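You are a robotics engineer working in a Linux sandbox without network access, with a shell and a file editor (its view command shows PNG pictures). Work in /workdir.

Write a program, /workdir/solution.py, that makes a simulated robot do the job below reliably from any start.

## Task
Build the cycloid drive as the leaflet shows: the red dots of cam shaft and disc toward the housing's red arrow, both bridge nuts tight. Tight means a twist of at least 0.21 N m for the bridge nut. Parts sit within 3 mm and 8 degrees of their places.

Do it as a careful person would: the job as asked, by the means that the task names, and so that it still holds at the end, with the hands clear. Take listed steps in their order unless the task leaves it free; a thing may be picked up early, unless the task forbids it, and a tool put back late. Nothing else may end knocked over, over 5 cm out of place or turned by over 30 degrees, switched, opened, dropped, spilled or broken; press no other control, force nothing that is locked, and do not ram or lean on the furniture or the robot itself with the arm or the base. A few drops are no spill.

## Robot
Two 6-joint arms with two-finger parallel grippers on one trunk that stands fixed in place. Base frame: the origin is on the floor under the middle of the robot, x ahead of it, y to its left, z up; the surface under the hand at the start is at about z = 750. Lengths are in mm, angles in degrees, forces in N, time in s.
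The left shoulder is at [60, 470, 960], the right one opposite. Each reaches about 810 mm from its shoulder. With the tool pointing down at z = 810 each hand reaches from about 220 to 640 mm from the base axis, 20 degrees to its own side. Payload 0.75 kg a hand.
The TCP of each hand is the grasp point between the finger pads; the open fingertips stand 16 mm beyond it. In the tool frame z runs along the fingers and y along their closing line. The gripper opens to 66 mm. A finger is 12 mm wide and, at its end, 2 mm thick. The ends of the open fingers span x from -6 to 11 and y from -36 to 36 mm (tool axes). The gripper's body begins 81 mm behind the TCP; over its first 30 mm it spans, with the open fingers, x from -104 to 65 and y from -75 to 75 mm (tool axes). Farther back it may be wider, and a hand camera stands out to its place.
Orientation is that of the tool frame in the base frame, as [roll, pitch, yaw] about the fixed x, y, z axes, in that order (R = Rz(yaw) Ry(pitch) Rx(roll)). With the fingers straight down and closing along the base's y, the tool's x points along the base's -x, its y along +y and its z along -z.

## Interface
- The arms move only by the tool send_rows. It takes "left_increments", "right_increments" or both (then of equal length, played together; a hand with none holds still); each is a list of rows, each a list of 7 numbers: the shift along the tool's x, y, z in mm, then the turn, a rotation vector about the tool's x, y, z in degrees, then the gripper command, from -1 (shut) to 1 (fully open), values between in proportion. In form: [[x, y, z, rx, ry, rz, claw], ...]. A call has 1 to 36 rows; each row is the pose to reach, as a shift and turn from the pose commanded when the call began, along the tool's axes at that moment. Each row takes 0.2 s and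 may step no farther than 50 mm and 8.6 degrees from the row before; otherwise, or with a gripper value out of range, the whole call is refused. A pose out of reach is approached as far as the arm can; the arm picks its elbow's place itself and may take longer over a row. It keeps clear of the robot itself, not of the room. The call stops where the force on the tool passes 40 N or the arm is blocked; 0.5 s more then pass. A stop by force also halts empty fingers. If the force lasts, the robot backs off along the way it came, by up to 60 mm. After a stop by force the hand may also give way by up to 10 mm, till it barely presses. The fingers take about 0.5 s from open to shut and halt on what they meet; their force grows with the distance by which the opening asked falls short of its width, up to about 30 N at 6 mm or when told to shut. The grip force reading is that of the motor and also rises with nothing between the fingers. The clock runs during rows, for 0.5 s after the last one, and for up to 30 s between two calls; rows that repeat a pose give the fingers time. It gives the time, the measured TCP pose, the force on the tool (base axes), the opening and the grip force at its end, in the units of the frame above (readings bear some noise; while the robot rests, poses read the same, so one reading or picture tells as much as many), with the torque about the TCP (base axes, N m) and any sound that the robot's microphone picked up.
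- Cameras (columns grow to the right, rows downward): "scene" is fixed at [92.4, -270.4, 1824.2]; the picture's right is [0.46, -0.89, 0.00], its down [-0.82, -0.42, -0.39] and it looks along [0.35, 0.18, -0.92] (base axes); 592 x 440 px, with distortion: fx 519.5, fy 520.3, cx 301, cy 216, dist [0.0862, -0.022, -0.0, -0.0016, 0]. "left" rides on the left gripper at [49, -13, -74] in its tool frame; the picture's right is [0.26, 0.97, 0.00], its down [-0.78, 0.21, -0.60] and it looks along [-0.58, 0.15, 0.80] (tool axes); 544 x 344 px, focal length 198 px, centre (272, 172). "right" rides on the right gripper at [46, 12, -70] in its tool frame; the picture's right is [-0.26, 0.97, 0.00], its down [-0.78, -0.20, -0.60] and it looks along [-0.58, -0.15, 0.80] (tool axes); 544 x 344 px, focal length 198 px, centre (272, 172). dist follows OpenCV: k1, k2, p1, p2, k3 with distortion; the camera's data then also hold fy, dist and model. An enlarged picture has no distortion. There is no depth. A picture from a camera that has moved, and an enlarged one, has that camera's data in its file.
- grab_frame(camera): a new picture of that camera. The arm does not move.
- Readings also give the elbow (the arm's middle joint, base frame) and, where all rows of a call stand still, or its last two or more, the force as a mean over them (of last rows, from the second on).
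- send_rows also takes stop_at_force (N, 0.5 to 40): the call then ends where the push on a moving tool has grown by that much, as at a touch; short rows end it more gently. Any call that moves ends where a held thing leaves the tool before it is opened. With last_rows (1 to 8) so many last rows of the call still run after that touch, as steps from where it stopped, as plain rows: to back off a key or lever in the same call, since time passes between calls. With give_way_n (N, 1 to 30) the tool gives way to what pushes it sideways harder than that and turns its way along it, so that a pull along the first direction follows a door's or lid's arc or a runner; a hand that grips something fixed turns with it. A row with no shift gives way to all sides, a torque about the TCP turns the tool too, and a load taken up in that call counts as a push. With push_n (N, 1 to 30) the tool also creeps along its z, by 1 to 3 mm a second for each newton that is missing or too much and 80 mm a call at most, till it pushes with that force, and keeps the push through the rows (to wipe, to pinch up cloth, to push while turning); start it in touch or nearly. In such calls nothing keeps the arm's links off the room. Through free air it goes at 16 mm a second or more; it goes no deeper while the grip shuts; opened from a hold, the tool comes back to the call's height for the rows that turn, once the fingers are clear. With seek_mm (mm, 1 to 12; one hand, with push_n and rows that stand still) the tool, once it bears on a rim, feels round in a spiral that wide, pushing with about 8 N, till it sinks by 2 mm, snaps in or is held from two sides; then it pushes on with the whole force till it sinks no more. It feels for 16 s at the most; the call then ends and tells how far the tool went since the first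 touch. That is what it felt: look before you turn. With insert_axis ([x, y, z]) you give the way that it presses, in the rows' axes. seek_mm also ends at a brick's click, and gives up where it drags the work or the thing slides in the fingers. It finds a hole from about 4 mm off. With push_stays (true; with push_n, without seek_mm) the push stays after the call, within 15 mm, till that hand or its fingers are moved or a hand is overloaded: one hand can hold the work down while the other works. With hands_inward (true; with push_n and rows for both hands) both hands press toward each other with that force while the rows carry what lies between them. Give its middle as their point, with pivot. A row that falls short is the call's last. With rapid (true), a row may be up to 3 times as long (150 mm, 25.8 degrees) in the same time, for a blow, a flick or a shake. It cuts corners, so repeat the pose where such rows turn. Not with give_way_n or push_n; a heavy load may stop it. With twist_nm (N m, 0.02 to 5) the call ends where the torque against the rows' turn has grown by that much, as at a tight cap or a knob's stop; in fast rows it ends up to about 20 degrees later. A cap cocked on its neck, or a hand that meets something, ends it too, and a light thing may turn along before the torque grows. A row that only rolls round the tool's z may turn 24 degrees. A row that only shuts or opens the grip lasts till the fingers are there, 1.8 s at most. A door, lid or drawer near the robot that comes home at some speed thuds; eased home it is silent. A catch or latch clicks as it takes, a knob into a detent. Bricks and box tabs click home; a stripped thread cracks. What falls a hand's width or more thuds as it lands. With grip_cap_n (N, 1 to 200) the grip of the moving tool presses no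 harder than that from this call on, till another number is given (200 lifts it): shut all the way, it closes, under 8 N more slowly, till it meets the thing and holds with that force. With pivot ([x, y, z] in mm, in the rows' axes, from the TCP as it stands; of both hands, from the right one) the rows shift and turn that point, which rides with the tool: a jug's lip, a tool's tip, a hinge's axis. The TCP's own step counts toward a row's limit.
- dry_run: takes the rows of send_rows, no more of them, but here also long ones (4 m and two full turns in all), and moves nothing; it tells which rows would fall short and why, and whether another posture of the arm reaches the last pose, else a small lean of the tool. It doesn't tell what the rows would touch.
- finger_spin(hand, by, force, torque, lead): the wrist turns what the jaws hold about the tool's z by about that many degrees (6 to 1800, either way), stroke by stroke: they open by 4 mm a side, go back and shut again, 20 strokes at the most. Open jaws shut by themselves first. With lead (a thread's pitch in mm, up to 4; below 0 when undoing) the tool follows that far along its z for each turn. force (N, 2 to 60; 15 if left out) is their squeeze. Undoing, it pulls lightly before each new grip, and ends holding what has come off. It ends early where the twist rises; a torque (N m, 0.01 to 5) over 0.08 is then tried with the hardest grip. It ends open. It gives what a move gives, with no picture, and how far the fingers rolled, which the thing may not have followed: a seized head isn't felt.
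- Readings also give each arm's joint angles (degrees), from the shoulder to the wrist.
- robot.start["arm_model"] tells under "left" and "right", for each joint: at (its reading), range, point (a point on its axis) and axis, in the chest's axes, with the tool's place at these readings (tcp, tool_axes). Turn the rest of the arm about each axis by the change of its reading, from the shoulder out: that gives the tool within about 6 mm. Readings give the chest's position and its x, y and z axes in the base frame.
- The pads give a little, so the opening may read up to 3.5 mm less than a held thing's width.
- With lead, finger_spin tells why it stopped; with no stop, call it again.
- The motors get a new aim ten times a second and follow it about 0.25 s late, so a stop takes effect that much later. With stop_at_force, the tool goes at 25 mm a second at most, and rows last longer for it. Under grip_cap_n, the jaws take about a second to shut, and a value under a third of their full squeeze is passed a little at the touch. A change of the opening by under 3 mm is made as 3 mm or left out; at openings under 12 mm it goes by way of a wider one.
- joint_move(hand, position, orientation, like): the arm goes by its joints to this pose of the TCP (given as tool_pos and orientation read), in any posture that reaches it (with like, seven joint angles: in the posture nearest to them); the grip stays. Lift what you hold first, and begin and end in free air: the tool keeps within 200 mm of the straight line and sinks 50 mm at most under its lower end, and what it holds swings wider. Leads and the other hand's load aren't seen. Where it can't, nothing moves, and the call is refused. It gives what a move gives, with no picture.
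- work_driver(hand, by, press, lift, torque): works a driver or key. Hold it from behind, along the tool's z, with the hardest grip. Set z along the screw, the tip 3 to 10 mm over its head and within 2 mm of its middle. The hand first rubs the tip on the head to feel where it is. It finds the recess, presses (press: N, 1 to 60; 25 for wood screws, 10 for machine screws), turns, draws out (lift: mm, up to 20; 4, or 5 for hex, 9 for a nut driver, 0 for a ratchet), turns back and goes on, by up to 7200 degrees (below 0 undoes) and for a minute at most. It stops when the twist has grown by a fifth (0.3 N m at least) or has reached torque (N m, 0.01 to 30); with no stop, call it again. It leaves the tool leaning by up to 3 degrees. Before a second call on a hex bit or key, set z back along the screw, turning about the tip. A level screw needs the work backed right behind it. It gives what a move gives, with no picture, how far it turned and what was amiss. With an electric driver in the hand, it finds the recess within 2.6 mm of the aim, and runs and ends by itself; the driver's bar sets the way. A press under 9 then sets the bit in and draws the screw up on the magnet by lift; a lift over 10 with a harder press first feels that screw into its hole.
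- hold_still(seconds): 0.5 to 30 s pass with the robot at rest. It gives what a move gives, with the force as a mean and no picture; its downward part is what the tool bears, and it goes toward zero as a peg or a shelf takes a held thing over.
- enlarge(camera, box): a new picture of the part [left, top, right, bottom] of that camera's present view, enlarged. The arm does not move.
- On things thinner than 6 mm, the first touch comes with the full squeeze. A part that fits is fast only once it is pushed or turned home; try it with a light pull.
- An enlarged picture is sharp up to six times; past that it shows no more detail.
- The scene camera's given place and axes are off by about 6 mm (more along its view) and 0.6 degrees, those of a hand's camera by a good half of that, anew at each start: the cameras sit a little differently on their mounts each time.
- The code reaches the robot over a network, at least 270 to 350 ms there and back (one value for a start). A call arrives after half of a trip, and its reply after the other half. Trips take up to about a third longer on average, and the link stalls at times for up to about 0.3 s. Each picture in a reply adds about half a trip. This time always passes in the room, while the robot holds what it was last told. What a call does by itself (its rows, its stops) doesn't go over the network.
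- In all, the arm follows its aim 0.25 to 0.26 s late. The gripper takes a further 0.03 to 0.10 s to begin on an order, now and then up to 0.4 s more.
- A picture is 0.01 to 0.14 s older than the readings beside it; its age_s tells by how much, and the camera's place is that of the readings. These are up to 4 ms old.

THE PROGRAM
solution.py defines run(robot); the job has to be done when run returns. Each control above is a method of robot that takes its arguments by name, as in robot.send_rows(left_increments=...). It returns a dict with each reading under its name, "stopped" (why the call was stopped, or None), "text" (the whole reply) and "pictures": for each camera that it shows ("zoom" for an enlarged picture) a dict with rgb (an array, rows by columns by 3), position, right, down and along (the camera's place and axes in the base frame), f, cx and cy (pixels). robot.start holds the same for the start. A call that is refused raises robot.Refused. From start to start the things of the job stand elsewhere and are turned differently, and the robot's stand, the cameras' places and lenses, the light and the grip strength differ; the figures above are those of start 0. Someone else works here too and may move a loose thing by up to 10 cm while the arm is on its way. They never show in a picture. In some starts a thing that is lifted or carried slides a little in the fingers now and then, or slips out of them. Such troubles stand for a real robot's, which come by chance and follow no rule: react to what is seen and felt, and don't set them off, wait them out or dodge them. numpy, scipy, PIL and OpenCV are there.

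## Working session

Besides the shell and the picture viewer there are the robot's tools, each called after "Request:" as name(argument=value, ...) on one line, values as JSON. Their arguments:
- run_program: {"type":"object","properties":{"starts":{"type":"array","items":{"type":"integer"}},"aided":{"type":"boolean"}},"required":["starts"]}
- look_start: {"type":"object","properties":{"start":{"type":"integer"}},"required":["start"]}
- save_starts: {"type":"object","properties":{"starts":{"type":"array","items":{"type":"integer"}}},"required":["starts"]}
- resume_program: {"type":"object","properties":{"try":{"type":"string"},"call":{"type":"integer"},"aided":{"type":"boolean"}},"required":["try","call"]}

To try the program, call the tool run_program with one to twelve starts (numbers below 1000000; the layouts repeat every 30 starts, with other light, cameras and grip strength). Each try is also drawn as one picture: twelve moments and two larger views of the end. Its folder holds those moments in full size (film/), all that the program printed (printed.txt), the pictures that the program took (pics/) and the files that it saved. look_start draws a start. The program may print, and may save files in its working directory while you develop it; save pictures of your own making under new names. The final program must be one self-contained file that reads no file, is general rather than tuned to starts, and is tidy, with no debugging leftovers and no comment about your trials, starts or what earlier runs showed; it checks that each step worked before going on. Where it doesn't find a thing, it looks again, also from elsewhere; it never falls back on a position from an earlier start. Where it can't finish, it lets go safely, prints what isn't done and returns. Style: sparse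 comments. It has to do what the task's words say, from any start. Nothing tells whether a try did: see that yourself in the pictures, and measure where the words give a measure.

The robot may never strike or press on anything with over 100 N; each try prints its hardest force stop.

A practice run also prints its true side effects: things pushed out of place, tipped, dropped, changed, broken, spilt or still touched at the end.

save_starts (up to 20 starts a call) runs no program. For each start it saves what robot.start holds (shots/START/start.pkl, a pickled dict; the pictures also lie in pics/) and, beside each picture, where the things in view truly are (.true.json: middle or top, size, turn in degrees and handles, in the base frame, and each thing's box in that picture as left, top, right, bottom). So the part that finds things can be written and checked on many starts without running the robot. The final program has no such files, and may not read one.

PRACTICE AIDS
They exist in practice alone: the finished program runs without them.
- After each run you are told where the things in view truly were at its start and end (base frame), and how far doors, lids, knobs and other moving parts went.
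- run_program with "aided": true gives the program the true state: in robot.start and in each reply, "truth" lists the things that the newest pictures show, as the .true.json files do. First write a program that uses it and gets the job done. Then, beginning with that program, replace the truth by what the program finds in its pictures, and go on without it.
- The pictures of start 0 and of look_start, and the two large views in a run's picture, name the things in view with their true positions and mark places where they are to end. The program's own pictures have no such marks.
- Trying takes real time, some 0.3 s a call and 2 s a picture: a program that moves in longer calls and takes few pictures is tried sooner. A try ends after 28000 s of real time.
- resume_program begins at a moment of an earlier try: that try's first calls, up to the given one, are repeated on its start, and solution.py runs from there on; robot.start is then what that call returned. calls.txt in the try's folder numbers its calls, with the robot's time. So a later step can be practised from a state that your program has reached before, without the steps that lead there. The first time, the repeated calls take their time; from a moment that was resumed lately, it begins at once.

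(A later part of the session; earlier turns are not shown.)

View /workdir/v/a.png

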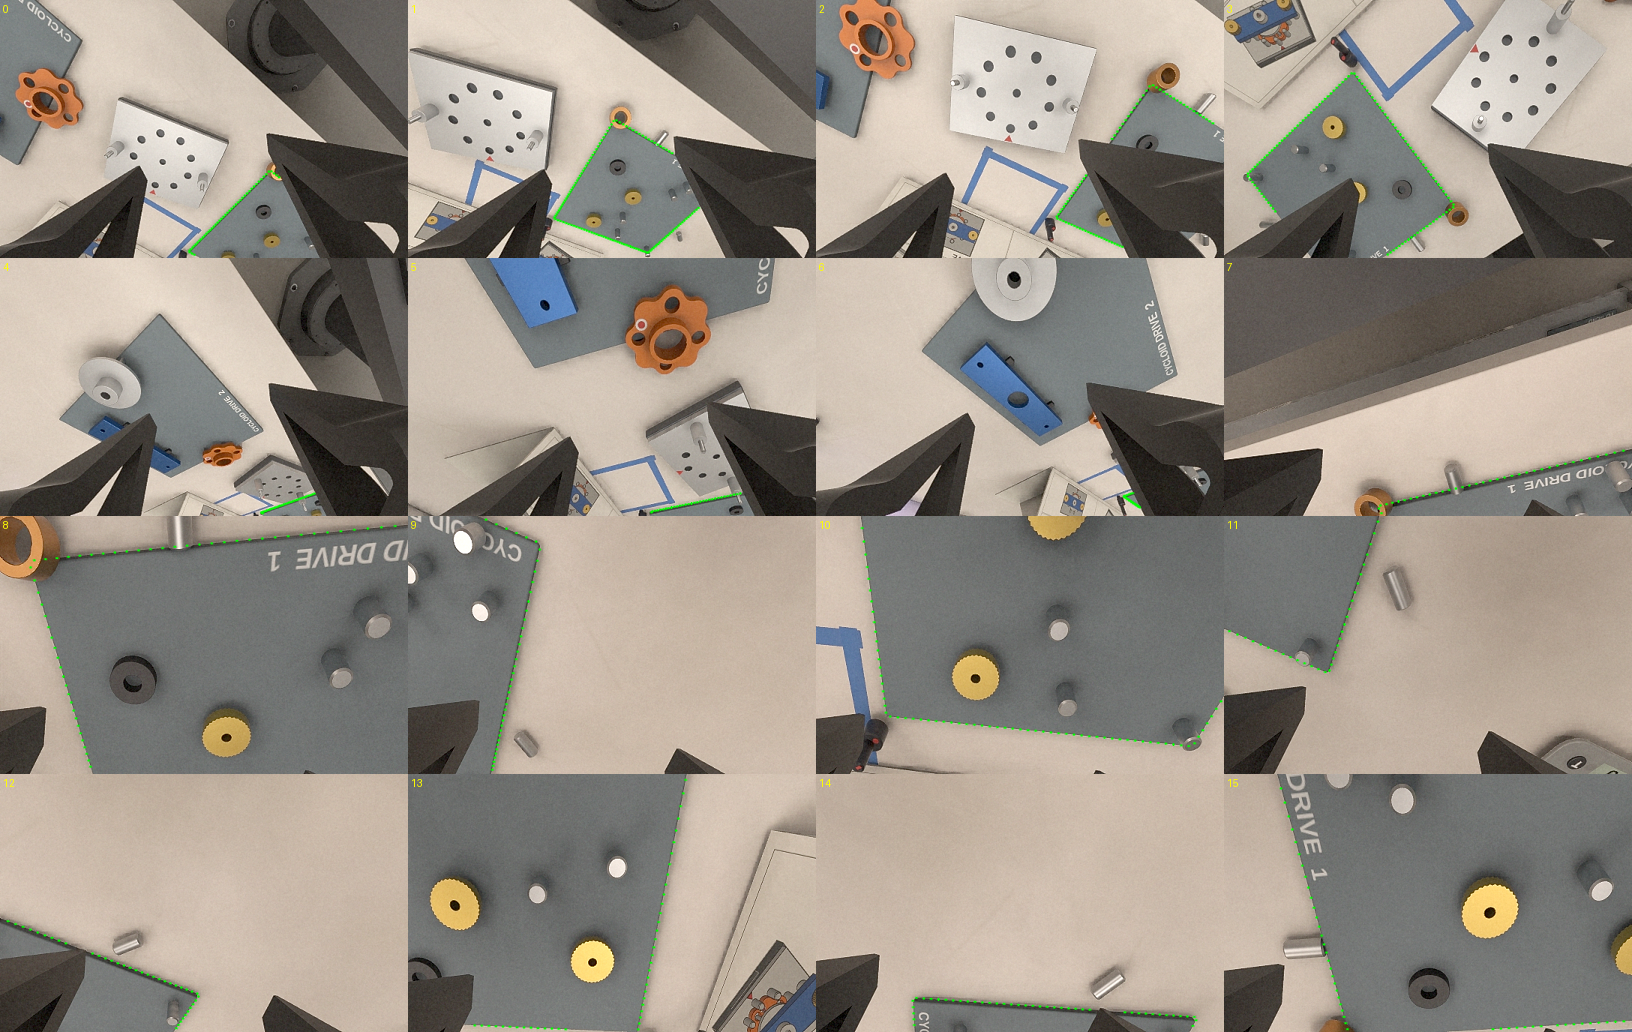

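```bash
cd /workdir && ls && wc -l src/* && cat build.py && cat src/10_geometry.py src/20_parts.py
```

```text
__pycache__
an1.py
an2.py
an3.py
build.py
c1.py
c2.py
c3.py
cal.pkl
cal8.pkl
cal9.pkl
d9.py
dev.py
f1.py
f2.pkl
f2.py
f3.py
f4.py
kin.py
lib.py
m1.py
m2.py
m3.py
m4.py
metro.py
montage.py
pics
runs
sh1.py
shots
solution.py
src
start0
t1.py
t2.py
t3.py
top.py
top.txt
v
  187 src/10_geometry.py
  178 src/20_parts.py
  196 src/30_view.py
  196 src/40_arm.py
   88 src/45_survey.py
   60 src/48_find.py
  111 src/50_room.py
 1016 total
import glob,sys
def build(extra='',out='solution.py',upto='99'):
    s=''.join(open(f).read() for f in sorted(glob.glob('/workdir/src/*.py')) if f.split('/')[-1][:2]<=upto)
    open('/workdir/lib.py','w').write(s)
    if out: open('/workdir/'+out,'w').write(s+extra)
if __name__=='__main__':
    build(open(sys.argv[1]).read() if len(sys.argv)>1 and sys.argv[1]!='-' else '', None if sys.argv[1:]==['-'] else 'solution.py')
"""Assembles the cycloid drive with two soft arms and their hand cameras.

Lengths are in mm, angles in radians. A pose is a 4 x 4 matrix. A part's frame has its origin in
the middle of its foot, z up its axis and x toward its red mark.
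"""
import copy
import functools
import itertools

import cv2
import numpy as np
from scipy.optimize import least_squares
from scipy.spatial import ConvexHull
from scipy.spatial.transform import Rotation

DEG = np.pi / 180
X, Y, Z = np.eye(3)


# ---------------------------------------------------------------- geometry

def unit(v):
    return v / (np.linalg.norm(v, axis=-1, keepdims=True) + 1e-12)


def norm(v):
    return float(np.linalg.norm(v))


def wrap(angle, period=2 * np.pi):
    return (angle + period / 2) % period - period / 2


def heading(v):
    return float(np.arctan2(v[1], v[0]))


def polar(radius, angle, z=0.0):
    return np.stack(np.broadcast_arrays(radius * np.cos(angle), radius * np.sin(angle), z), -1)


def shift(v):
    pose = np.eye(4)
    pose[:3, 3] = v
    return pose


def turn(vector):
    pose = np.eye(4)
    pose[:3, :3] = cv2.Rodrigues(np.asarray(vector, float))[0]
    return pose


def turn_of(pose):
    return Rotation.from_matrix(pose[:3, :3]).as_rotvec()


def inverse(pose):
    out = np.eye(4)
    out[:3, :3] = pose[:3, :3].T
    out[:3, 3] = -pose[:3, :3].T @ pose[:3, 3]
    return out


def carry(pose, points):
    return np.asarray(points, float) @ pose[:3, :3].T + pose[:3, 3]


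def nudge(pose, step):
    """Shifts by step[:3] and turns by step[3:] about the pose's origin, along the outer axes."""
    out = turn(step[3:]) @ pose
    out[:3, 3] = pose[:3, 3] + step[:3]
    return out


def gap(pose, other):
    """The nudge that takes pose to other."""
    return np.r_[other[:3, 3] - pose[:3, 3], turn_of(other @ inverse(pose))]


def lean(pose):
    return float(np.arccos(np.clip(pose[2, 2], -1, 1)))


def yaw_of(pose):
    return float(np.arctan2(pose[1, 0] - pose[0, 1], pose[0, 0] + pose[1, 1]))


def standing(position, yaw=0.0):
    return shift(position) @ turn(Z * yaw)


class Solid:
    """A convex body, as the planes that bound it."""

    def __init__(self, corners):
        self.corners = np.asarray(corners, float)
        self.planes = np.unique(ConvexHull(self.corners).equations.round(5), axis=0)
        self.middle = (self.corners.min(0) + self.corners.max(0)) / 2
        self.radius = np.linalg.norm(self.corners - self.middle, axis=1).max()

    def distance(self, points):
        return (points @ self.planes[:, :3].T + self.planes[:, 3]).max(-1)

    def hides(self, points, eye, margin):
        ray = eye - points
        along = np.clip(((self.middle - points) * ray).sum(1) / (ray * ray).sum(1), 0, 1)
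        off = np.linalg.norm(points + along[:, None] * ray - self.middle, axis=1)
        near = off < self.radius + abs(margin)
        if near.any():
            start = points[near] @ self.planes[:, :3].T + self.planes[:, 3] - margin
            slope = ray[near] @ self.planes[:, :3].T
            slope[np.abs(slope) < 1e-9] = 1e-9
            cut = -start / slope
            enter = np.where(slope < 0, cut, 0).max(1)
            leave = np.where(slope > 0, cut, 1).min(1)
            near[near] = np.maximum(enter, 0) < np.minimum(leave, 1)
        return near


def block(low, high):
    return Solid(list(itertools.product(*zip(low, high))))


class Shape:
    """The edges that a thing shows and the solids that it is made of."""

    def __init__(self, step=1.5):
        self.step = step
        self.points = np.zeros((0, 3))
        self.tangents = np.zeros((0, 3))
        self.rods = []
        self.solids = []

    def edge(self, points, tangents):
        self.points = np.r_[self.points, points]
        self.tangents = np.r_[self.tangents, np.broadcast_to(unit(tangents), points.shape)]
        return self

    def spread(self, length):
        count = max(2, int(length / self.step + 0.37))
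        return (np.arange(count) + 0.5) / count

    def line(self, a, b):
        a, b = np.asarray(a, float), np.asarray(b, float)
        return self.edge(a + self.spread(norm(b - a))[:, None] * (b - a), b - a)

    def polygon(self, corners):
        for a, b in zip(corners, np.roll(corners, -1, 0)):
            self.line(a, b)
        return self

    def circle(self, radius, z, at=(0, 0)):
        angle = self.spread(2 * np.pi * radius) * 2 * np.pi
        return self.edge(polar(radius, angle, z) + [at[0], at[1], 0], polar(1, angle + np.pi / 2))

    def rod(self, radius, low, high, at=(0, 0), chamfers=(0, 0), rims=(True, True)):
        rings = []
        for z, way, chamfer, rim in zip((low, high), (1, -1), chamfers, rims):
            for r, h in sorted({(radius - chamfer, z), (radius, z + way * chamfer)}):
                rings.append(polar(r, np.arange(24) * np.pi / 12, h) + [at[0], at[1], 0])
                if rim:
                    self.circle(r, h, at)
        self.rods.append((radius, low + chamfers[0], high - chamfers[1], np.array([at[0], at[1], 0.0])))
        self.solids.append(Solid(np.concatenate(rings)))
        return self

    def slab(self, x, y, low, high):
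        self.solids.append(block((-x, -y, low), (x, y, high)))
        return self.polygon(np.array([(x, y, high), (-x, y, high), (-x, -y, high), (x, -y, high)]))

    def hides(self, points, eye, margin):
        hidden = np.zeros(len(points), bool)
        for solid in self.solids:
            hidden |= solid.hides(points, eye, margin)
        return hidden

    def outline(self, eye):
        points, tangents = [self.points], [self.tangents]
        for radius, low, high, at in self.rods:
            way = eye - at
            half = np.arccos(min(1.0, radius / (np.hypot(way[0], way[1]) + 1e-9)))
            z = low + self.spread(high - low) * (high - low)
            for side in (half, -half):
                points.append(polar(radius, heading(way) + side, z) + at)
                tangents.append(np.tile(Z, (len(z), 1)))
        return np.concatenate(points), np.concatenate(tangents)


# ---------------------------------------------------------------- parts

TABLE = 750.0
MAT_SIDE, MAT_HEIGHT = 240.0, 8.0
PLATE = 25.8
RING = polar(45.0, np.arange(9) * 40 * DEG)
POSTS = np.array([(0, 68.0, 0), (0, -68.0, 0)])
ECCENTRIC = 3.0


class Kind:
    """What all parts of one sort share.

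    period: the turn about z after which it looks the same, 0 for any.
    grip: the width between the fingers, and the height of their tips.
    marks: points that are red.
    """

    def __init__(self, name, shape, period=0.0, grip=None, marks=(), stain=None, rolls=0.0,
                 reversible=False):
        self.name, self.shape, self.period, self.grip = name, shape, period, grip
        self.marks = np.array(marks, float).reshape(-1, 3)
        self.stain, self.rolls, self.reversible = stain, rolls, reversible
        self.corners = np.concatenate([solid.corners for solid in shape.solids])
        self.height = self.corners[:, 2].max()
        self.radius = np.linalg.norm(self.corners[:, :2], axis=1).max()
        self.middle = Z * self.height / 2
        self.span = 2 * np.linalg.norm(self.corners - self.middle, axis=1).max()


def housing_shape():
    shape = Shape(2.0).slab(64, 82, 12, PLATE)
    shape.solids.append(block((-66, -85, 0), (66, 85, 12)))
    shape.circle(5.17, PLATE)
    for hole in RING:
        shape.circle(6.17, PLATE, hole)
    for post in POSTS:
        shape.rod(7.5, PLATE, PLATE + 26.3, post, rims=(False, True))
        shape.rod(3.0, PLATE + 26.3, PLATE + 45.35, post, chamfers=(0, 1.05), rims=(False, True))
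    return shape.polygon(np.array([(53.55, 0, 0), (63, 6, 0), (63, -6, 0)]) + Z * (PLATE + 0.25))


def shaft_shape():
    shape = Shape(1.2).rod(5, 0, 8.9, chamfers=(1.2, 0), rims=(True, False))
    shape.rod(9, 8.9, 28.7, (ECCENTRIC, 0), chamfers=(0, 1.15))
    return shape.rod(5, 28.7, 55.6, chamfers=(0, 1.2), rims=(False, True)).circle(2.3, 28.8, (7.95, 0))


def disc_shape():
    t = np.arange(150) * 2 * np.pi / 150
    tangent = unit(polar(45, t + np.pi / 2) - polar(9 * ECCENTRIC, 9 * t + np.pi / 2))
    profile = polar(45, t) - polar(ECCENTRIC, 9 * t) - 6.65 * np.cross(tangent, Z)
    shape = Shape(2.0).edge(profile + Z * 8.1, tangent).rod(19.4, 8.1, 20, rims=(False, True))
    shape.solids.append(Solid([p + Z * z for p in profile[::3] for z in (0, 8.1)]))
    for hole in polar(29.1, (22.5 + 90 * np.arange(4)) * DEG):
        shape.circle(6.65, 8.1, hole)
    return shape.circle(15.4, 20).circle(3.35, 8.2, (29.5, -2.65)).circle(5.25, 8.2, (29.5, -2.65))


def flange_shape():
    shape = Shape(2.0).rod(36, 17.3, 22.3).rod(14, 22.3, 42.5, rims=(False, True)).circle(5.43, 42.5)
    shape.solids += flange_pins().solids
    return shape


def flange_pins():
    shape = Shape(0.7)
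    for pin in polar(29.1, (22.5 + 90 * np.arange(4)) * DEG):
        shape.rod(3.0, 0, 17.3, pin, chamfers=(0.8, 0), rims=(False, False))
    return shape


def bridge_shape():
    shape = Shape(2.0).slab(22.6, 80, 0, 10).circle(14.7, 10)
    for post in POSTS:
        shape.circle(3.6, 10, post)
    return shape


def nut_shape():
    shape = Shape(1.5).rod(15.05, 4.7, 15).circle(3.05, 15)
    shape.solids += Shape().rod(7.5, 0, 4.7).solids
    return shape


def mat_shape():
    return Shape(6.0).slab(MAT_SIDE / 2, MAT_SIDE / 2, 0, MAT_HEIGHT)


HOUSING = Kind("housing", housing_shape(), 2 * np.pi, marks=[(60, 0, PLATE + 0.3)])
MAT = Kind("mat", mat_shape(), np.pi / 2)
PIN = Kind("ring pin", Shape(1.2).rod(6, 0, 26, chamfers=(1.2, 1.2)), grip=(12, 13), rolls=6,
           reversible=True)
SHAFT = Kind("cam shaft", shaft_shape(), 2 * np.pi, (10, 41), [(7.95, 0, 28.9), (2, 0, 55.8)], "dark", 9)
BUSH = Kind("bush", Shape(1.5).rod(15, 0, 19.2).circle(9.45, 19.2).circle(9.45, 0), grip=(30, 9),
            stain="warm", rolls=15, reversible=True)
DISC = Kind("lobed disc", disc_shape(), 2 * np.pi, (38.8, 13), [(29.5, -2.65, 8.3)], "warm")
FLANGE = Kind("output flange", flange_shape(), grip=(28, 29))
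BRIDGE = Kind("bridge plate", bridge_shape(), np.pi, (45.2, 3), stain="blue")
NUT = Kind("bridge nut", nut_shape(), grip=(30.5, 7), stain="warm")


class Thing:
    """A part, with its pose and the covariance of a nudge from that pose."""

    def __init__(self, kind, pose, place=3.0, angle=3 * DEG):
        self.kind, self.shape, self.pose = kind, kind.shape, pose
        self.doubt(place, angle)

    def doubt(self, place, angle):
        self.spread = np.diag(np.r_[np.ones(3) * place, np.ones(3) * angle] ** 2)

    def learn(self, firmness, pull):
        self.spread = np.linalg.inv(np.linalg.inv(self.spread) + firmness)
        self.pose = nudge(self.pose, self.spread @ pull)

    @property
    def middle(self):
        return carry(self.pose, self.kind.middle)

    @property
    def body(self):
        return self.shape, self.pose


# ---------------------------------------------------------------- the hand

TIP = 16.0
PAD_X = 3.3
FINGER_SECTIONS = [(TIP, -1.7, 8.3, 0.0, 1.7), (-15, -12.3, 14.8, 3.15, 14.9), (-33, -18, 27, 5, 24),
                   (-50, -18, 30, 5, 26), (-81, -18, 20, 5, 26)]


def finger_corners(section, side, opening):
    z, back, front, inner, outer = section
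    return np.array([(x, side * (opening / 2 + y), z)
                     for x, y in ((back, inner), (front, inner), (front, outer), (back, outer))])


def finger_solids(opening):
    shape = Shape()
    for side in (1, -1):
        rings = [finger_corners(section, side, opening) for section in FINGER_SECTIONS]
        shape.solids += [Solid(np.concatenate(part)) for part in (rings[:2], rings[1:3], rings[2:])]
    return shape


def finger_edges(opening):
    shape = Shape(1.0)
    for side in (1, -1):
        tip, root = (finger_corners(section, side, opening) for section in FINGER_SECTIONS[:2])
        shape.line(tip[0], tip[1]).line(tip[0], root[0]).line(tip[2], root[2])
    return shape


def finger_points(opening):
    points = []
    for side in (1, -1):
        rings = np.array([finger_corners(section, side, opening) for section in FINGER_SECTIONS])
        rings = np.concatenate([rings, (rings + np.roll(rings, 1, 1)) / 2], 1)
        for low, high, count in zip(rings, rings[1:], (6, 2, 2, 2)):
            points += [low + (high - low) * k / count for k in range(count)]
    return np.concatenate(points)


def lattice(xs, ys, zs):
    return np.array(list(itertools.product(xs, ys, zs)), float)


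BODY_POINTS = np.concatenate([
    lattice((-25, 25), np.linspace(-75, 75, 7), (-81, -110)),
    lattice((40, 68), (-28, 0, 28), (-68, -95)),
    lattice((-104, -80, -55), (-32, 0, 32), (-85,)),
    lattice((-120,), (-32, 0, 32), (-105, -130, -155)),
    lattice((-35, 35), (-35, 35), (-140, -170, -200, -230)),
])
```

```bash
cd /workdir && cat src/30_view.py src/40_arm.py
```

```text
# ---------------------------------------------------------------- pictures

def sample(image, uv):
    uv = np.ascontiguousarray(uv, np.float32)
    flat = uv.reshape(-1, 2)
    padded = np.zeros(((len(flat) // 256 + 1) * 256, 2), np.float32)
    padded[:len(flat)] = flat
    out = cv2.remap(image, padded.reshape(-1, 256, 2), None, cv2.INTER_LINEAR)
    return out.reshape((len(padded),) + image.shape[2:])[:len(flat)].reshape(uv.shape[:-1] + image.shape[2:])


def edge_field(image):
    """Squared gradient of a colour picture: its size, and its direction as a doubled angle."""
    smooth = cv2.GaussianBlur(image, (0, 0), 1.0)
    gx = cv2.Scharr(smooth, cv2.CV_32F, 1, 0, scale=1 / 32)
    gy = cv2.Scharr(smooth, cv2.CV_32F, 0, 1, scale=1 / 32)
    ones = np.ones((1, 3), np.float32)
    xx, yy, xy = (cv2.transform(a * b, ones) for a, b in ((gx, gx), (gy, gy), (gx, gy)))
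    return cv2.merge([xx + yy, xx - yy, 2 * xy])


def doubled(normals):
    return np.stack([normals[..., 0] ** 2 - normals[..., 1] ** 2, 2 * normals[..., 0] * normals[..., 1]], -1)


class View:
    """A picture, the camera's pose, and the bodies before the lens in the camera's frame."""

    def __init__(self, rgb, focal, centre, pose, screens=(), joints=None):
        self.rgb, self.focal, self.centre = rgb, focal, np.asarray(centre, float)
        self.pose, self.screens, self.joints = pose, list(screens), joints
        self.size = np.array(rgb.shape[1::-1])
        self.reduced = {}

    def field(self):
        return edge_field(np.sqrt(self.rgb.astype(np.float32) + 4))

    def grain(self):
        return float(np.median(self.field[::3, ::3, 0])) + 2e-4

    def flow(self):
        return self.field[..., 1:] / (self.field[..., :1] + 6 * self.grain)

    @property
    def eye(self):
        return self.pose[:3, 3]

    def seen_from(self, pose):
        other = copy.copy(self)
        other.pose = pose
        return other

    def coarse(self, point, scale):
        """The same view with about so many pixels to a mm at that point."""
        steps = max(0, round(2 * np.log2(self.scale(point) / scale)))
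        if steps == 0:
            return self
        if steps not in self.reduced:
            k = 2 ** (-steps / 2)
            rgb = cv2.resize(self.rgb.astype(np.float32), None, fx=k, fy=k, interpolation=cv2.INTER_AREA)
            self.reduced[steps] = View(rgb, self.focal * k, (self.centre + 0.5) * k - 0.5, self.pose)
        small = self.reduced[steps]
        small.pose, small.screens = self.pose, self.screens
        return small

    def local(self, points):
        return (points - self.eye) @ self.pose[:3, :3]

    def project(self, points):
        local = self.local(points)
        return self.focal * local[..., :2] / np.maximum(local[..., 2:], 1) + self.centre

    def rays(self, uv):
        flat = (np.asarray(uv, float) - self.centre) / self.focal
        return np.concatenate([flat, np.ones(flat.shape[:-1] + (1,))], -1) @ self.pose[:3, :3].T

    def on_level(self, uv, z):
        rays = self.rays(uv)
        return self.eye + rays * ((z - self.eye[2]) / np.minimum(rays[..., 2:], -1e-3))

    def scale(self, point):
        return self.focal / max(self.local(point)[2], 1)

    def shows(self, points, others=(), border=3):
        uv = self.project(points)
        seen = ((uv > border) & (uv < self.size - 1 - border)).all(1) & (self.local(points)[:, 2] > 20)
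        bodies = [(shape, self.pose @ pose, 0.8) for shape, pose in self.screens]
        for shape, pose, margin in bodies + [(shape, pose, 0.3) for shape, pose in others]:
            if seen.any():
                back = inverse(pose)
                seen[seen] = ~shape.hides(carry(back, points[seen]), carry(back, self.eye), margin)
        return seen

    def contour(self, shape, pose, others=()):
        """The edge points that can be seen, their normals in the picture, and their share of all."""
        eye = carry(inverse(pose), self.eye)
        points, tangents = shape.outline(eye)
        front = ~shape.hides(points, eye, -0.15)
        points, tangents = carry(pose, points[front]), tangents[front] @ pose[:3, :3].T
        seen = self.shows(points, others)
        points, tangents = points[seen], tangents[seen]
        along = self.project(points + 0.1 * tangents) - self.project(points)
        return points, unit(along[:, ::-1] * [1, -1]), float(seen.mean())

    def scan(self, points, normals, offsets):
        """How well the picture's edges agree with a contour, for each of these shifts of it."""
        local = self.local(points).astype(np.float32)
        moves = (offsets @ self.pose[:3, :3]).astype(np.float32)
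        x, y, z = (moves[:, k, None] + local[:, k] for k in range(3))
        zoom = np.float32(self.focal) / np.maximum(z, 1)
        u, v = x * zoom + np.float32(self.centre[0]), y * zoom + np.float32(self.centre[1])
        flow = cv2.remap(self.flow, u, v, cv2.INTER_LINEAR)
        return flow.reshape(len(moves), -1) @ doubled(normals).astype(np.float32).ravel() / len(points)

    def edges(self, uv, normals, span):
        """How far along each normal the picture has an edge, and how clear that edge is."""
        steps = np.arange(-np.ceil(span) - 1, np.ceil(span) + 1.1, 0.5)
        field = sample(self.field, uv[:, None] + steps[:, None] * normals[:, None])
        across = (field[..., 1:] * doubled(normals)[:, None]).sum(-1)
        size = np.sqrt(np.maximum(field[..., 0] + across, 0) / 2)
        clear = np.maximum(across, 0) / (field[..., 0] + 12 * self.grain)
        peak = (size[:, 2:-2] >= size[:, 1:-3]) & (size[:, 2:-2] >= size[:, 3:-1])
        merit = peak * clear[:, 2:-2] * size[:, 2:-2] ** 0.4 * np.exp(-0.7 * (steps[2:-2] / span) ** 2)
        row, best = np.arange(len(uv)), merit.argmax(1) + 2
        before, at, after = size[row, best - 2], size[row, best], size[row, best + 2]
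        fine = np.clip(0.5 * (before - after) / np.minimum(before - 2 * at + after, -1e-9), -0.7, 0.7)
        return steps[best] + fine, clear[row, best] * (merit.max(1) > 0)

    def slopes(self, points, normals, origin):
        """How each edge point moves along its normal with a nudge about origin."""
        local = self.local(points)
        inner = np.c_[normals, -(normals * local[:, :2]).sum(1) / local[:, 2]] * self.focal / local[:, 2:]
        outer = inner @ self.pose[:3, :3].T
        return np.c_[outer, np.cross(points - origin, outer)]

    def redness(self, points, others=()):
        """For the points in sight, whether each is red."""
        r, g, b = sample(self.rgb.astype(np.float32), self.project(points[self.shows(points, others)])).T
        return (r > 1.6 * g + 5) & (g < 1.35 * b + 10)


# ---------------------------------------------------------------- fitting shapes to pictures

class Fit:
    """A shape's pose in one view, how firmly the view fixes it, and how well the edges agree."""

    def __init__(self, view, shape, pose, prior, firmness, others=(), spans=(1.6, 0.9, 0.5, 0.3)):
        self.view, self.pose, self.score, self.share = view, pose, 0.0, 0.0
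        self.firmness, self.pull = np.zeros((6, 6)), np.zeros(6)
        for span in spans:
            points, normals, self.share = view.contour(shape, self.pose, others)
            if len(points) < 12:
                self.score = 0.0
                return
            span = max(2.0, span * view.scale(points.mean(0)))
            offsets, clear = view.edges(view.project(points), normals, span)
            slopes = view.slopes(points, normals, self.pose[:3, 3])
            back, step = firmness @ gap(self.pose, prior), np.zeros(6)
            for soft in (1.0, 0.6, 0.4, 0.3):
                weight = clear / (1 + ((offsets - slopes @ step) / (soft * span)) ** 2)
                self.firmness = slopes.T @ (slopes * weight[:, None])
                step = np.linalg.solve(self.firmness + firmness, slopes.T @ (weight * offsets) + back)
            misses = offsets - slopes @ step
            self.pull = slopes.T @ (weight * misses)
            self.pose = nudge(self.pose, step)
            self.score = float((np.sqrt(clear) * np.exp(-0.5 * (misses / (0.5 * span)) ** 2)).mean())

    def softened(self, slack):
        """Firmness and pull, given that the camera's own pose is known only so well."""
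        ease = np.linalg.inv(np.eye(6) + self.firmness * slack ** 2)
        firmness = ease @ self.firmness
        return (firmness + firmness.T) / 2, ease @ self.pull


def grid(reach, step, axes=(X, Y)):
    line = np.arange(-round(reach / step), round(reach / step) + 1) * step
    a, b = (v.ravel() for v in np.meshgrid(line, line))
    return a[:, None] * axes[0] + b[:, None] * axes[1]


def match(view, shape, poses, offsets, step, others=(), keep=3):
    """The best of these poses, each moved by its best offset."""
    found = []
    for pose in poses:
        small = view.coarse(pose[:3, 3], 1.8 / step)
        points, normals, share = small.contour(shape, pose, others)
        if len(points) >= 12:
            thin = slice(None, None, len(points) // 120 + 1)
            scores = small.scan(points[thin], normals[thin], offsets)
            found.append((float(scores.max()) * min(1.0, 2 * share), shift(offsets[scores.argmax()]) @ pose))
    return sorted(found, key=lambda item: -item[0])[:keep]


# ---------------------------------------------------------------- the arms

UPPER_ARM, FOREARM, HAND = 305.94, 300.0, 199.8
LOWEST = np.array([-150, -50, 20, -150, 8, -168]) * DEG
HIGHEST = np.array([150, 79, 150, 150, 118, 168]) * DEG
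FULL_OPENING = 66.0
SAG = np.array([0, 0.04, 0.03, 0, 0, 0]) * DEG

# An arm's errors: the joints' offsets, their bending per N m, and a nudge of the camera's mount.
ARM_USUAL = np.r_[np.array([0, 0.15, -0.6, 0, 0, 0, 0, 0, 0.15, 0.27, 0.17, 0]) * DEG, np.zeros(6)]
ARM_DOUBT = np.r_[np.array([1, 0.7, 0.7, 2.5, 1.7, 3.5, 0, 0.05, 0.08, 0.1, 0.1, 0]) * DEG, [4] * 3, [0.7 * DEG] * 3]


def about(axis, angle):
    c, s = np.cos(angle), np.sin(angle)
    i, j = (axis + 1) % 3, (axis + 2) % 3
    out = np.zeros(np.shape(angle) + (3, 3))
    out[..., axis, axis] = 1
    out[..., i, i], out[..., i, j], out[..., j, i], out[..., j, j] = c, -s, s, c
    return out


def compose(rotation, position):
    pose = np.zeros(np.broadcast_shapes(rotation.shape[:-2], np.shape(position)[:-1]) + (4, 4))
    pose[..., :3, :3], pose[..., :3, 3], pose[..., 3, 3] = rotation, position, 1
    return pose


def pointing_down(yaw, tilt):
    """Tool axes that lean toward yaw by tilt, with the camera on the lower side."""
    return about(2, yaw) @ about(1, np.pi - tilt)


class Linkage:
    """The kinematics of one arm."""

    def __init__(self, shoulder):
        self.shoulder = np.array(shoulder, float)

    def chain(self, joints):
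        """The joints' points and axes, and the tool's pose."""
        base = about(2, joints[..., 0])
        upper = base @ about(1, joints[..., 1])
        fore = upper @ about(1, joints[..., 2])
        rolled = fore @ about(2, joints[..., 3])
        tool = rolled @ about(1, joints[..., 4]) @ about(2, joints[..., 5])
        elbow = self.shoulder + UPPER_ARM * upper[..., 2]
        wrist = elbow + FOREARM * fore[..., 2]
        shoulder = np.broadcast_to(self.shoulder, wrist.shape)
        points = np.stack([shoulder, shoulder, elbow, wrist, wrist, wrist], -2)
        axes = np.stack([base[..., 2], base[..., 1], base[..., 1], fore[..., 2], rolled[..., 1], tool[..., 2]], -2)
        return points, axes, compose(tool, wrist + HAND * tool[..., 2])

    def pose(self, joints):
        return self.chain(joints)[2]

    def joints(self, pose):
        wrist = pose[..., :3, 3] - HAND * pose[..., :3, 2] - self.shoulder
        cosine = ((wrist ** 2).sum(-1) - UPPER_ARM ** 2 - FOREARM ** 2) / (2 * UPPER_ARM * FOREARM)
        bend = np.arccos(np.clip(cosine, -1, 1))
        swing = np.arctan2(wrist[..., 1], wrist[..., 0])
        lift = (np.arctan2(np.hypot(wrist[..., 0], wrist[..., 1]), wrist[..., 2])
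                - np.arctan2(FOREARM * np.sin(bend), UPPER_ARM + FOREARM * np.cos(bend)))
        m = np.swapaxes(about(2, swing) @ about(1, lift + bend), -1, -2) @ pose[..., :3, :3]
        return np.stack([swing, lift, bend, np.arctan2(m[..., 1, 2], m[..., 0, 2]),
                         np.arccos(np.clip(m[..., 2, 2], -1, 1)), np.arctan2(m[..., 2, 1], -m[..., 2, 0])], -1)

    def torques(self, joints):
        """What the arm's own weight puts on each joint, in N m."""
        points, axes, tool = self.chain(joints)
        elbow, wrist = points[..., 2, :], points[..., 3, :]
        masses = [(0.79, 0.3 * self.shoulder + 0.7 * elbow, 2), (0.73, (elbow + wrist) / 2, 3),
                  (0.9, wrist + 70 * tool[..., :3, 2] - 8 * tool[..., :3, 0], 6)]
        total = np.zeros(np.shape(joints))
        for mass, at, count in masses:
            lever = at[..., None, :] - points[..., :count, :]
            total[..., :count] += 0.0098 * mass * (axes[..., :count, 1] * lever[..., 0]
                                                   - axes[..., :count, 0] * lever[..., 1])
        return total

    def slopes(self, joints, point):
        """How a nudge about that point, carried by the tool, follows from the joints."""
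        points, axes, _ = self.chain(joints)
        return np.c_[np.cross(axes, point - points), axes].T


def lens_pose(picture):
    axes = np.array([picture[key] for key in ("right", "down", "along")], float).T
    return compose(Rotation.from_matrix(axes).as_matrix(), np.array(picture["position"], float))


class Arm:
    """One arm. Joints are as the motors read them; poses are where the hand truly is."""

    def __init__(self, robot, side):
        self.robot, self.side = robot, side
        self.sign = 1 if side == "left" else -1
        self.linkage = Linkage((60, 470 * self.sign, 960))
        self.read(robot.start)
        self.aim = self.joints.copy()
        self.claw = 1.0
        self.load = None
        wide = robot.start["pictures"][side]
        self.wide = View(np.asarray(wide["rgb"]), wide["f"], (wide["cx"] - 0.5, wide["cy"] - 0.5), np.eye(4))
        self.given_mount = inverse(self.linkage.pose(self.joints)) @ lens_pose(wide)
        self.errors = ARM_USUAL.copy()

    def read(self, reply):
        self.reply = reply
        axes = Rotation.from_euler("xyz", reply[self.side + "_orientation"], degrees=True).as_matrix()
        self.joints = self.linkage.joints(compose(axes, np.array(reply[self.side + "_tool_pos"], float)))
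        self.opening = float(reply[self.side + "_opening"])
        return reply

    def true_joints(self, joints, errors=None):
        errors = self.errors if errors is None else errors
        return joints + errors[:6] + errors[6:12] * self.linkage.torques(joints)

    def pose_at(self, joints):
        return self.linkage.pose(self.true_joints(joints))

    def joints_for(self, pose):
        joints = self.linkage.joints(pose)
        return 2 * joints - self.true_joints(joints)

    def leeway(self, joints):
        return np.minimum(joints - LOWEST, HIGHEST - joints).min(-1)

    @property
    def tool(self):
        return self.pose_at(self.joints)

    @property
    def mount(self):
        return nudge(self.given_mount, self.errors[12:])

    def picture(self, points=None):
        """A view of the whole field, or enlarged so that it just holds these points."""
        if points is None:
            shot = self.robot.grab_frame(camera=self.side)["pictures"][self.side]
        else:
            uv, size = self.wide.seen_from(self.tool @ self.mount).project(points), self.wide.size
            box = size * np.clip(((uv.max(0) - uv.min(0)) / size).max(), 1 / 6, 1)
            corner = np.clip((uv.max(0) + uv.min(0) - box) / 2, 0, size - box)
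            box = [int(round(v)) for v in (*corner, *(corner + box))]
            shot = self.robot.enlarge(camera=self.side, box=box)["pictures"]["zoom"]
        self.joints = self.linkage.joints(lens_pose(shot) @ inverse(self.given_mount))
        back = inverse(self.mount)
        return View(np.asarray(shot["rgb"])[..., :3], float(shot["f"]), (shot["cx"] - 0.5, shot["cy"] - 0.5),
                    self.tool @ self.mount, [(finger_solids(self.opening), back)], self.joints)

    def send(self, path, **options):
        """Plays a list of joint aims, one a row."""
        for first in range(0, len(path), 36):
            part = np.array(path[first:first + 36])
            steps = inverse(self.linkage.pose(self.aim)) @ self.linkage.pose(part)
            turns = Rotation.from_matrix(steps[:, :3, :3]).as_rotvec(degrees=True)
            rows = np.c_[steps[:, :3, 3], turns, np.full(len(part), self.claw)].tolist()
            self.read(self.robot.send_rows(**{self.side + "_increments": rows}, **options))
            self.aim = part[-1]
            if self.reply["stopped"]:
                return False
        return True

    def stride(self, start, end, pace):
        """Joint aims from start to end, in steps no longer than pace mm."""
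        poses = self.linkage.pose(start + np.linspace(0, 1, 9)[:, None] * (end - start))
        steps = np.array([gap(a, b) for a, b in zip(poses, poses[1:])])
        rows = 8 * max(np.linalg.norm(steps[:, :3], axis=1).max() / pace,
                       np.linalg.norm(steps[:, 3:], axis=1).max() / (min(8.0, pace / 3) * DEG))
        count = int(rows) + 1
        return list(start + (np.arange(1, count + 1) / count)[:, None] * (end - start))

    def aim_for(self, joints):
        return joints - SAG * self.linkage.torques(joints)

    def go(self, stations, pace=45.0, rest=1):
        path = [self.aim]
        for joints in stations:
            path += self.stride(path[-1], self.aim_for(joints), pace)
        return self.send(path[1:] + path[-1:] * rest)

    def jump(self, joints):
        """Goes there by an order that doesn't build on the last aim."""
        aim = self.aim_for(joints)
        pose = self.linkage.pose(aim)
        angles = Rotation.from_matrix(pose[:3, :3]).as_euler("xyz", degrees=True)
        self.read(self.robot.joint_move(hand=self.side, position=pose[:3, 3].tolist(), orientation=angles.tolist(),
                                        like=list(self.reply[self.side + "_joint angles"])))
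        self.aim = aim

    def open_to(self, opening, rows=2):
        self.claw = float(np.clip(2 * opening / FULL_OPENING - 1, -1, 1))
        self.send([self.aim] * rows)
```

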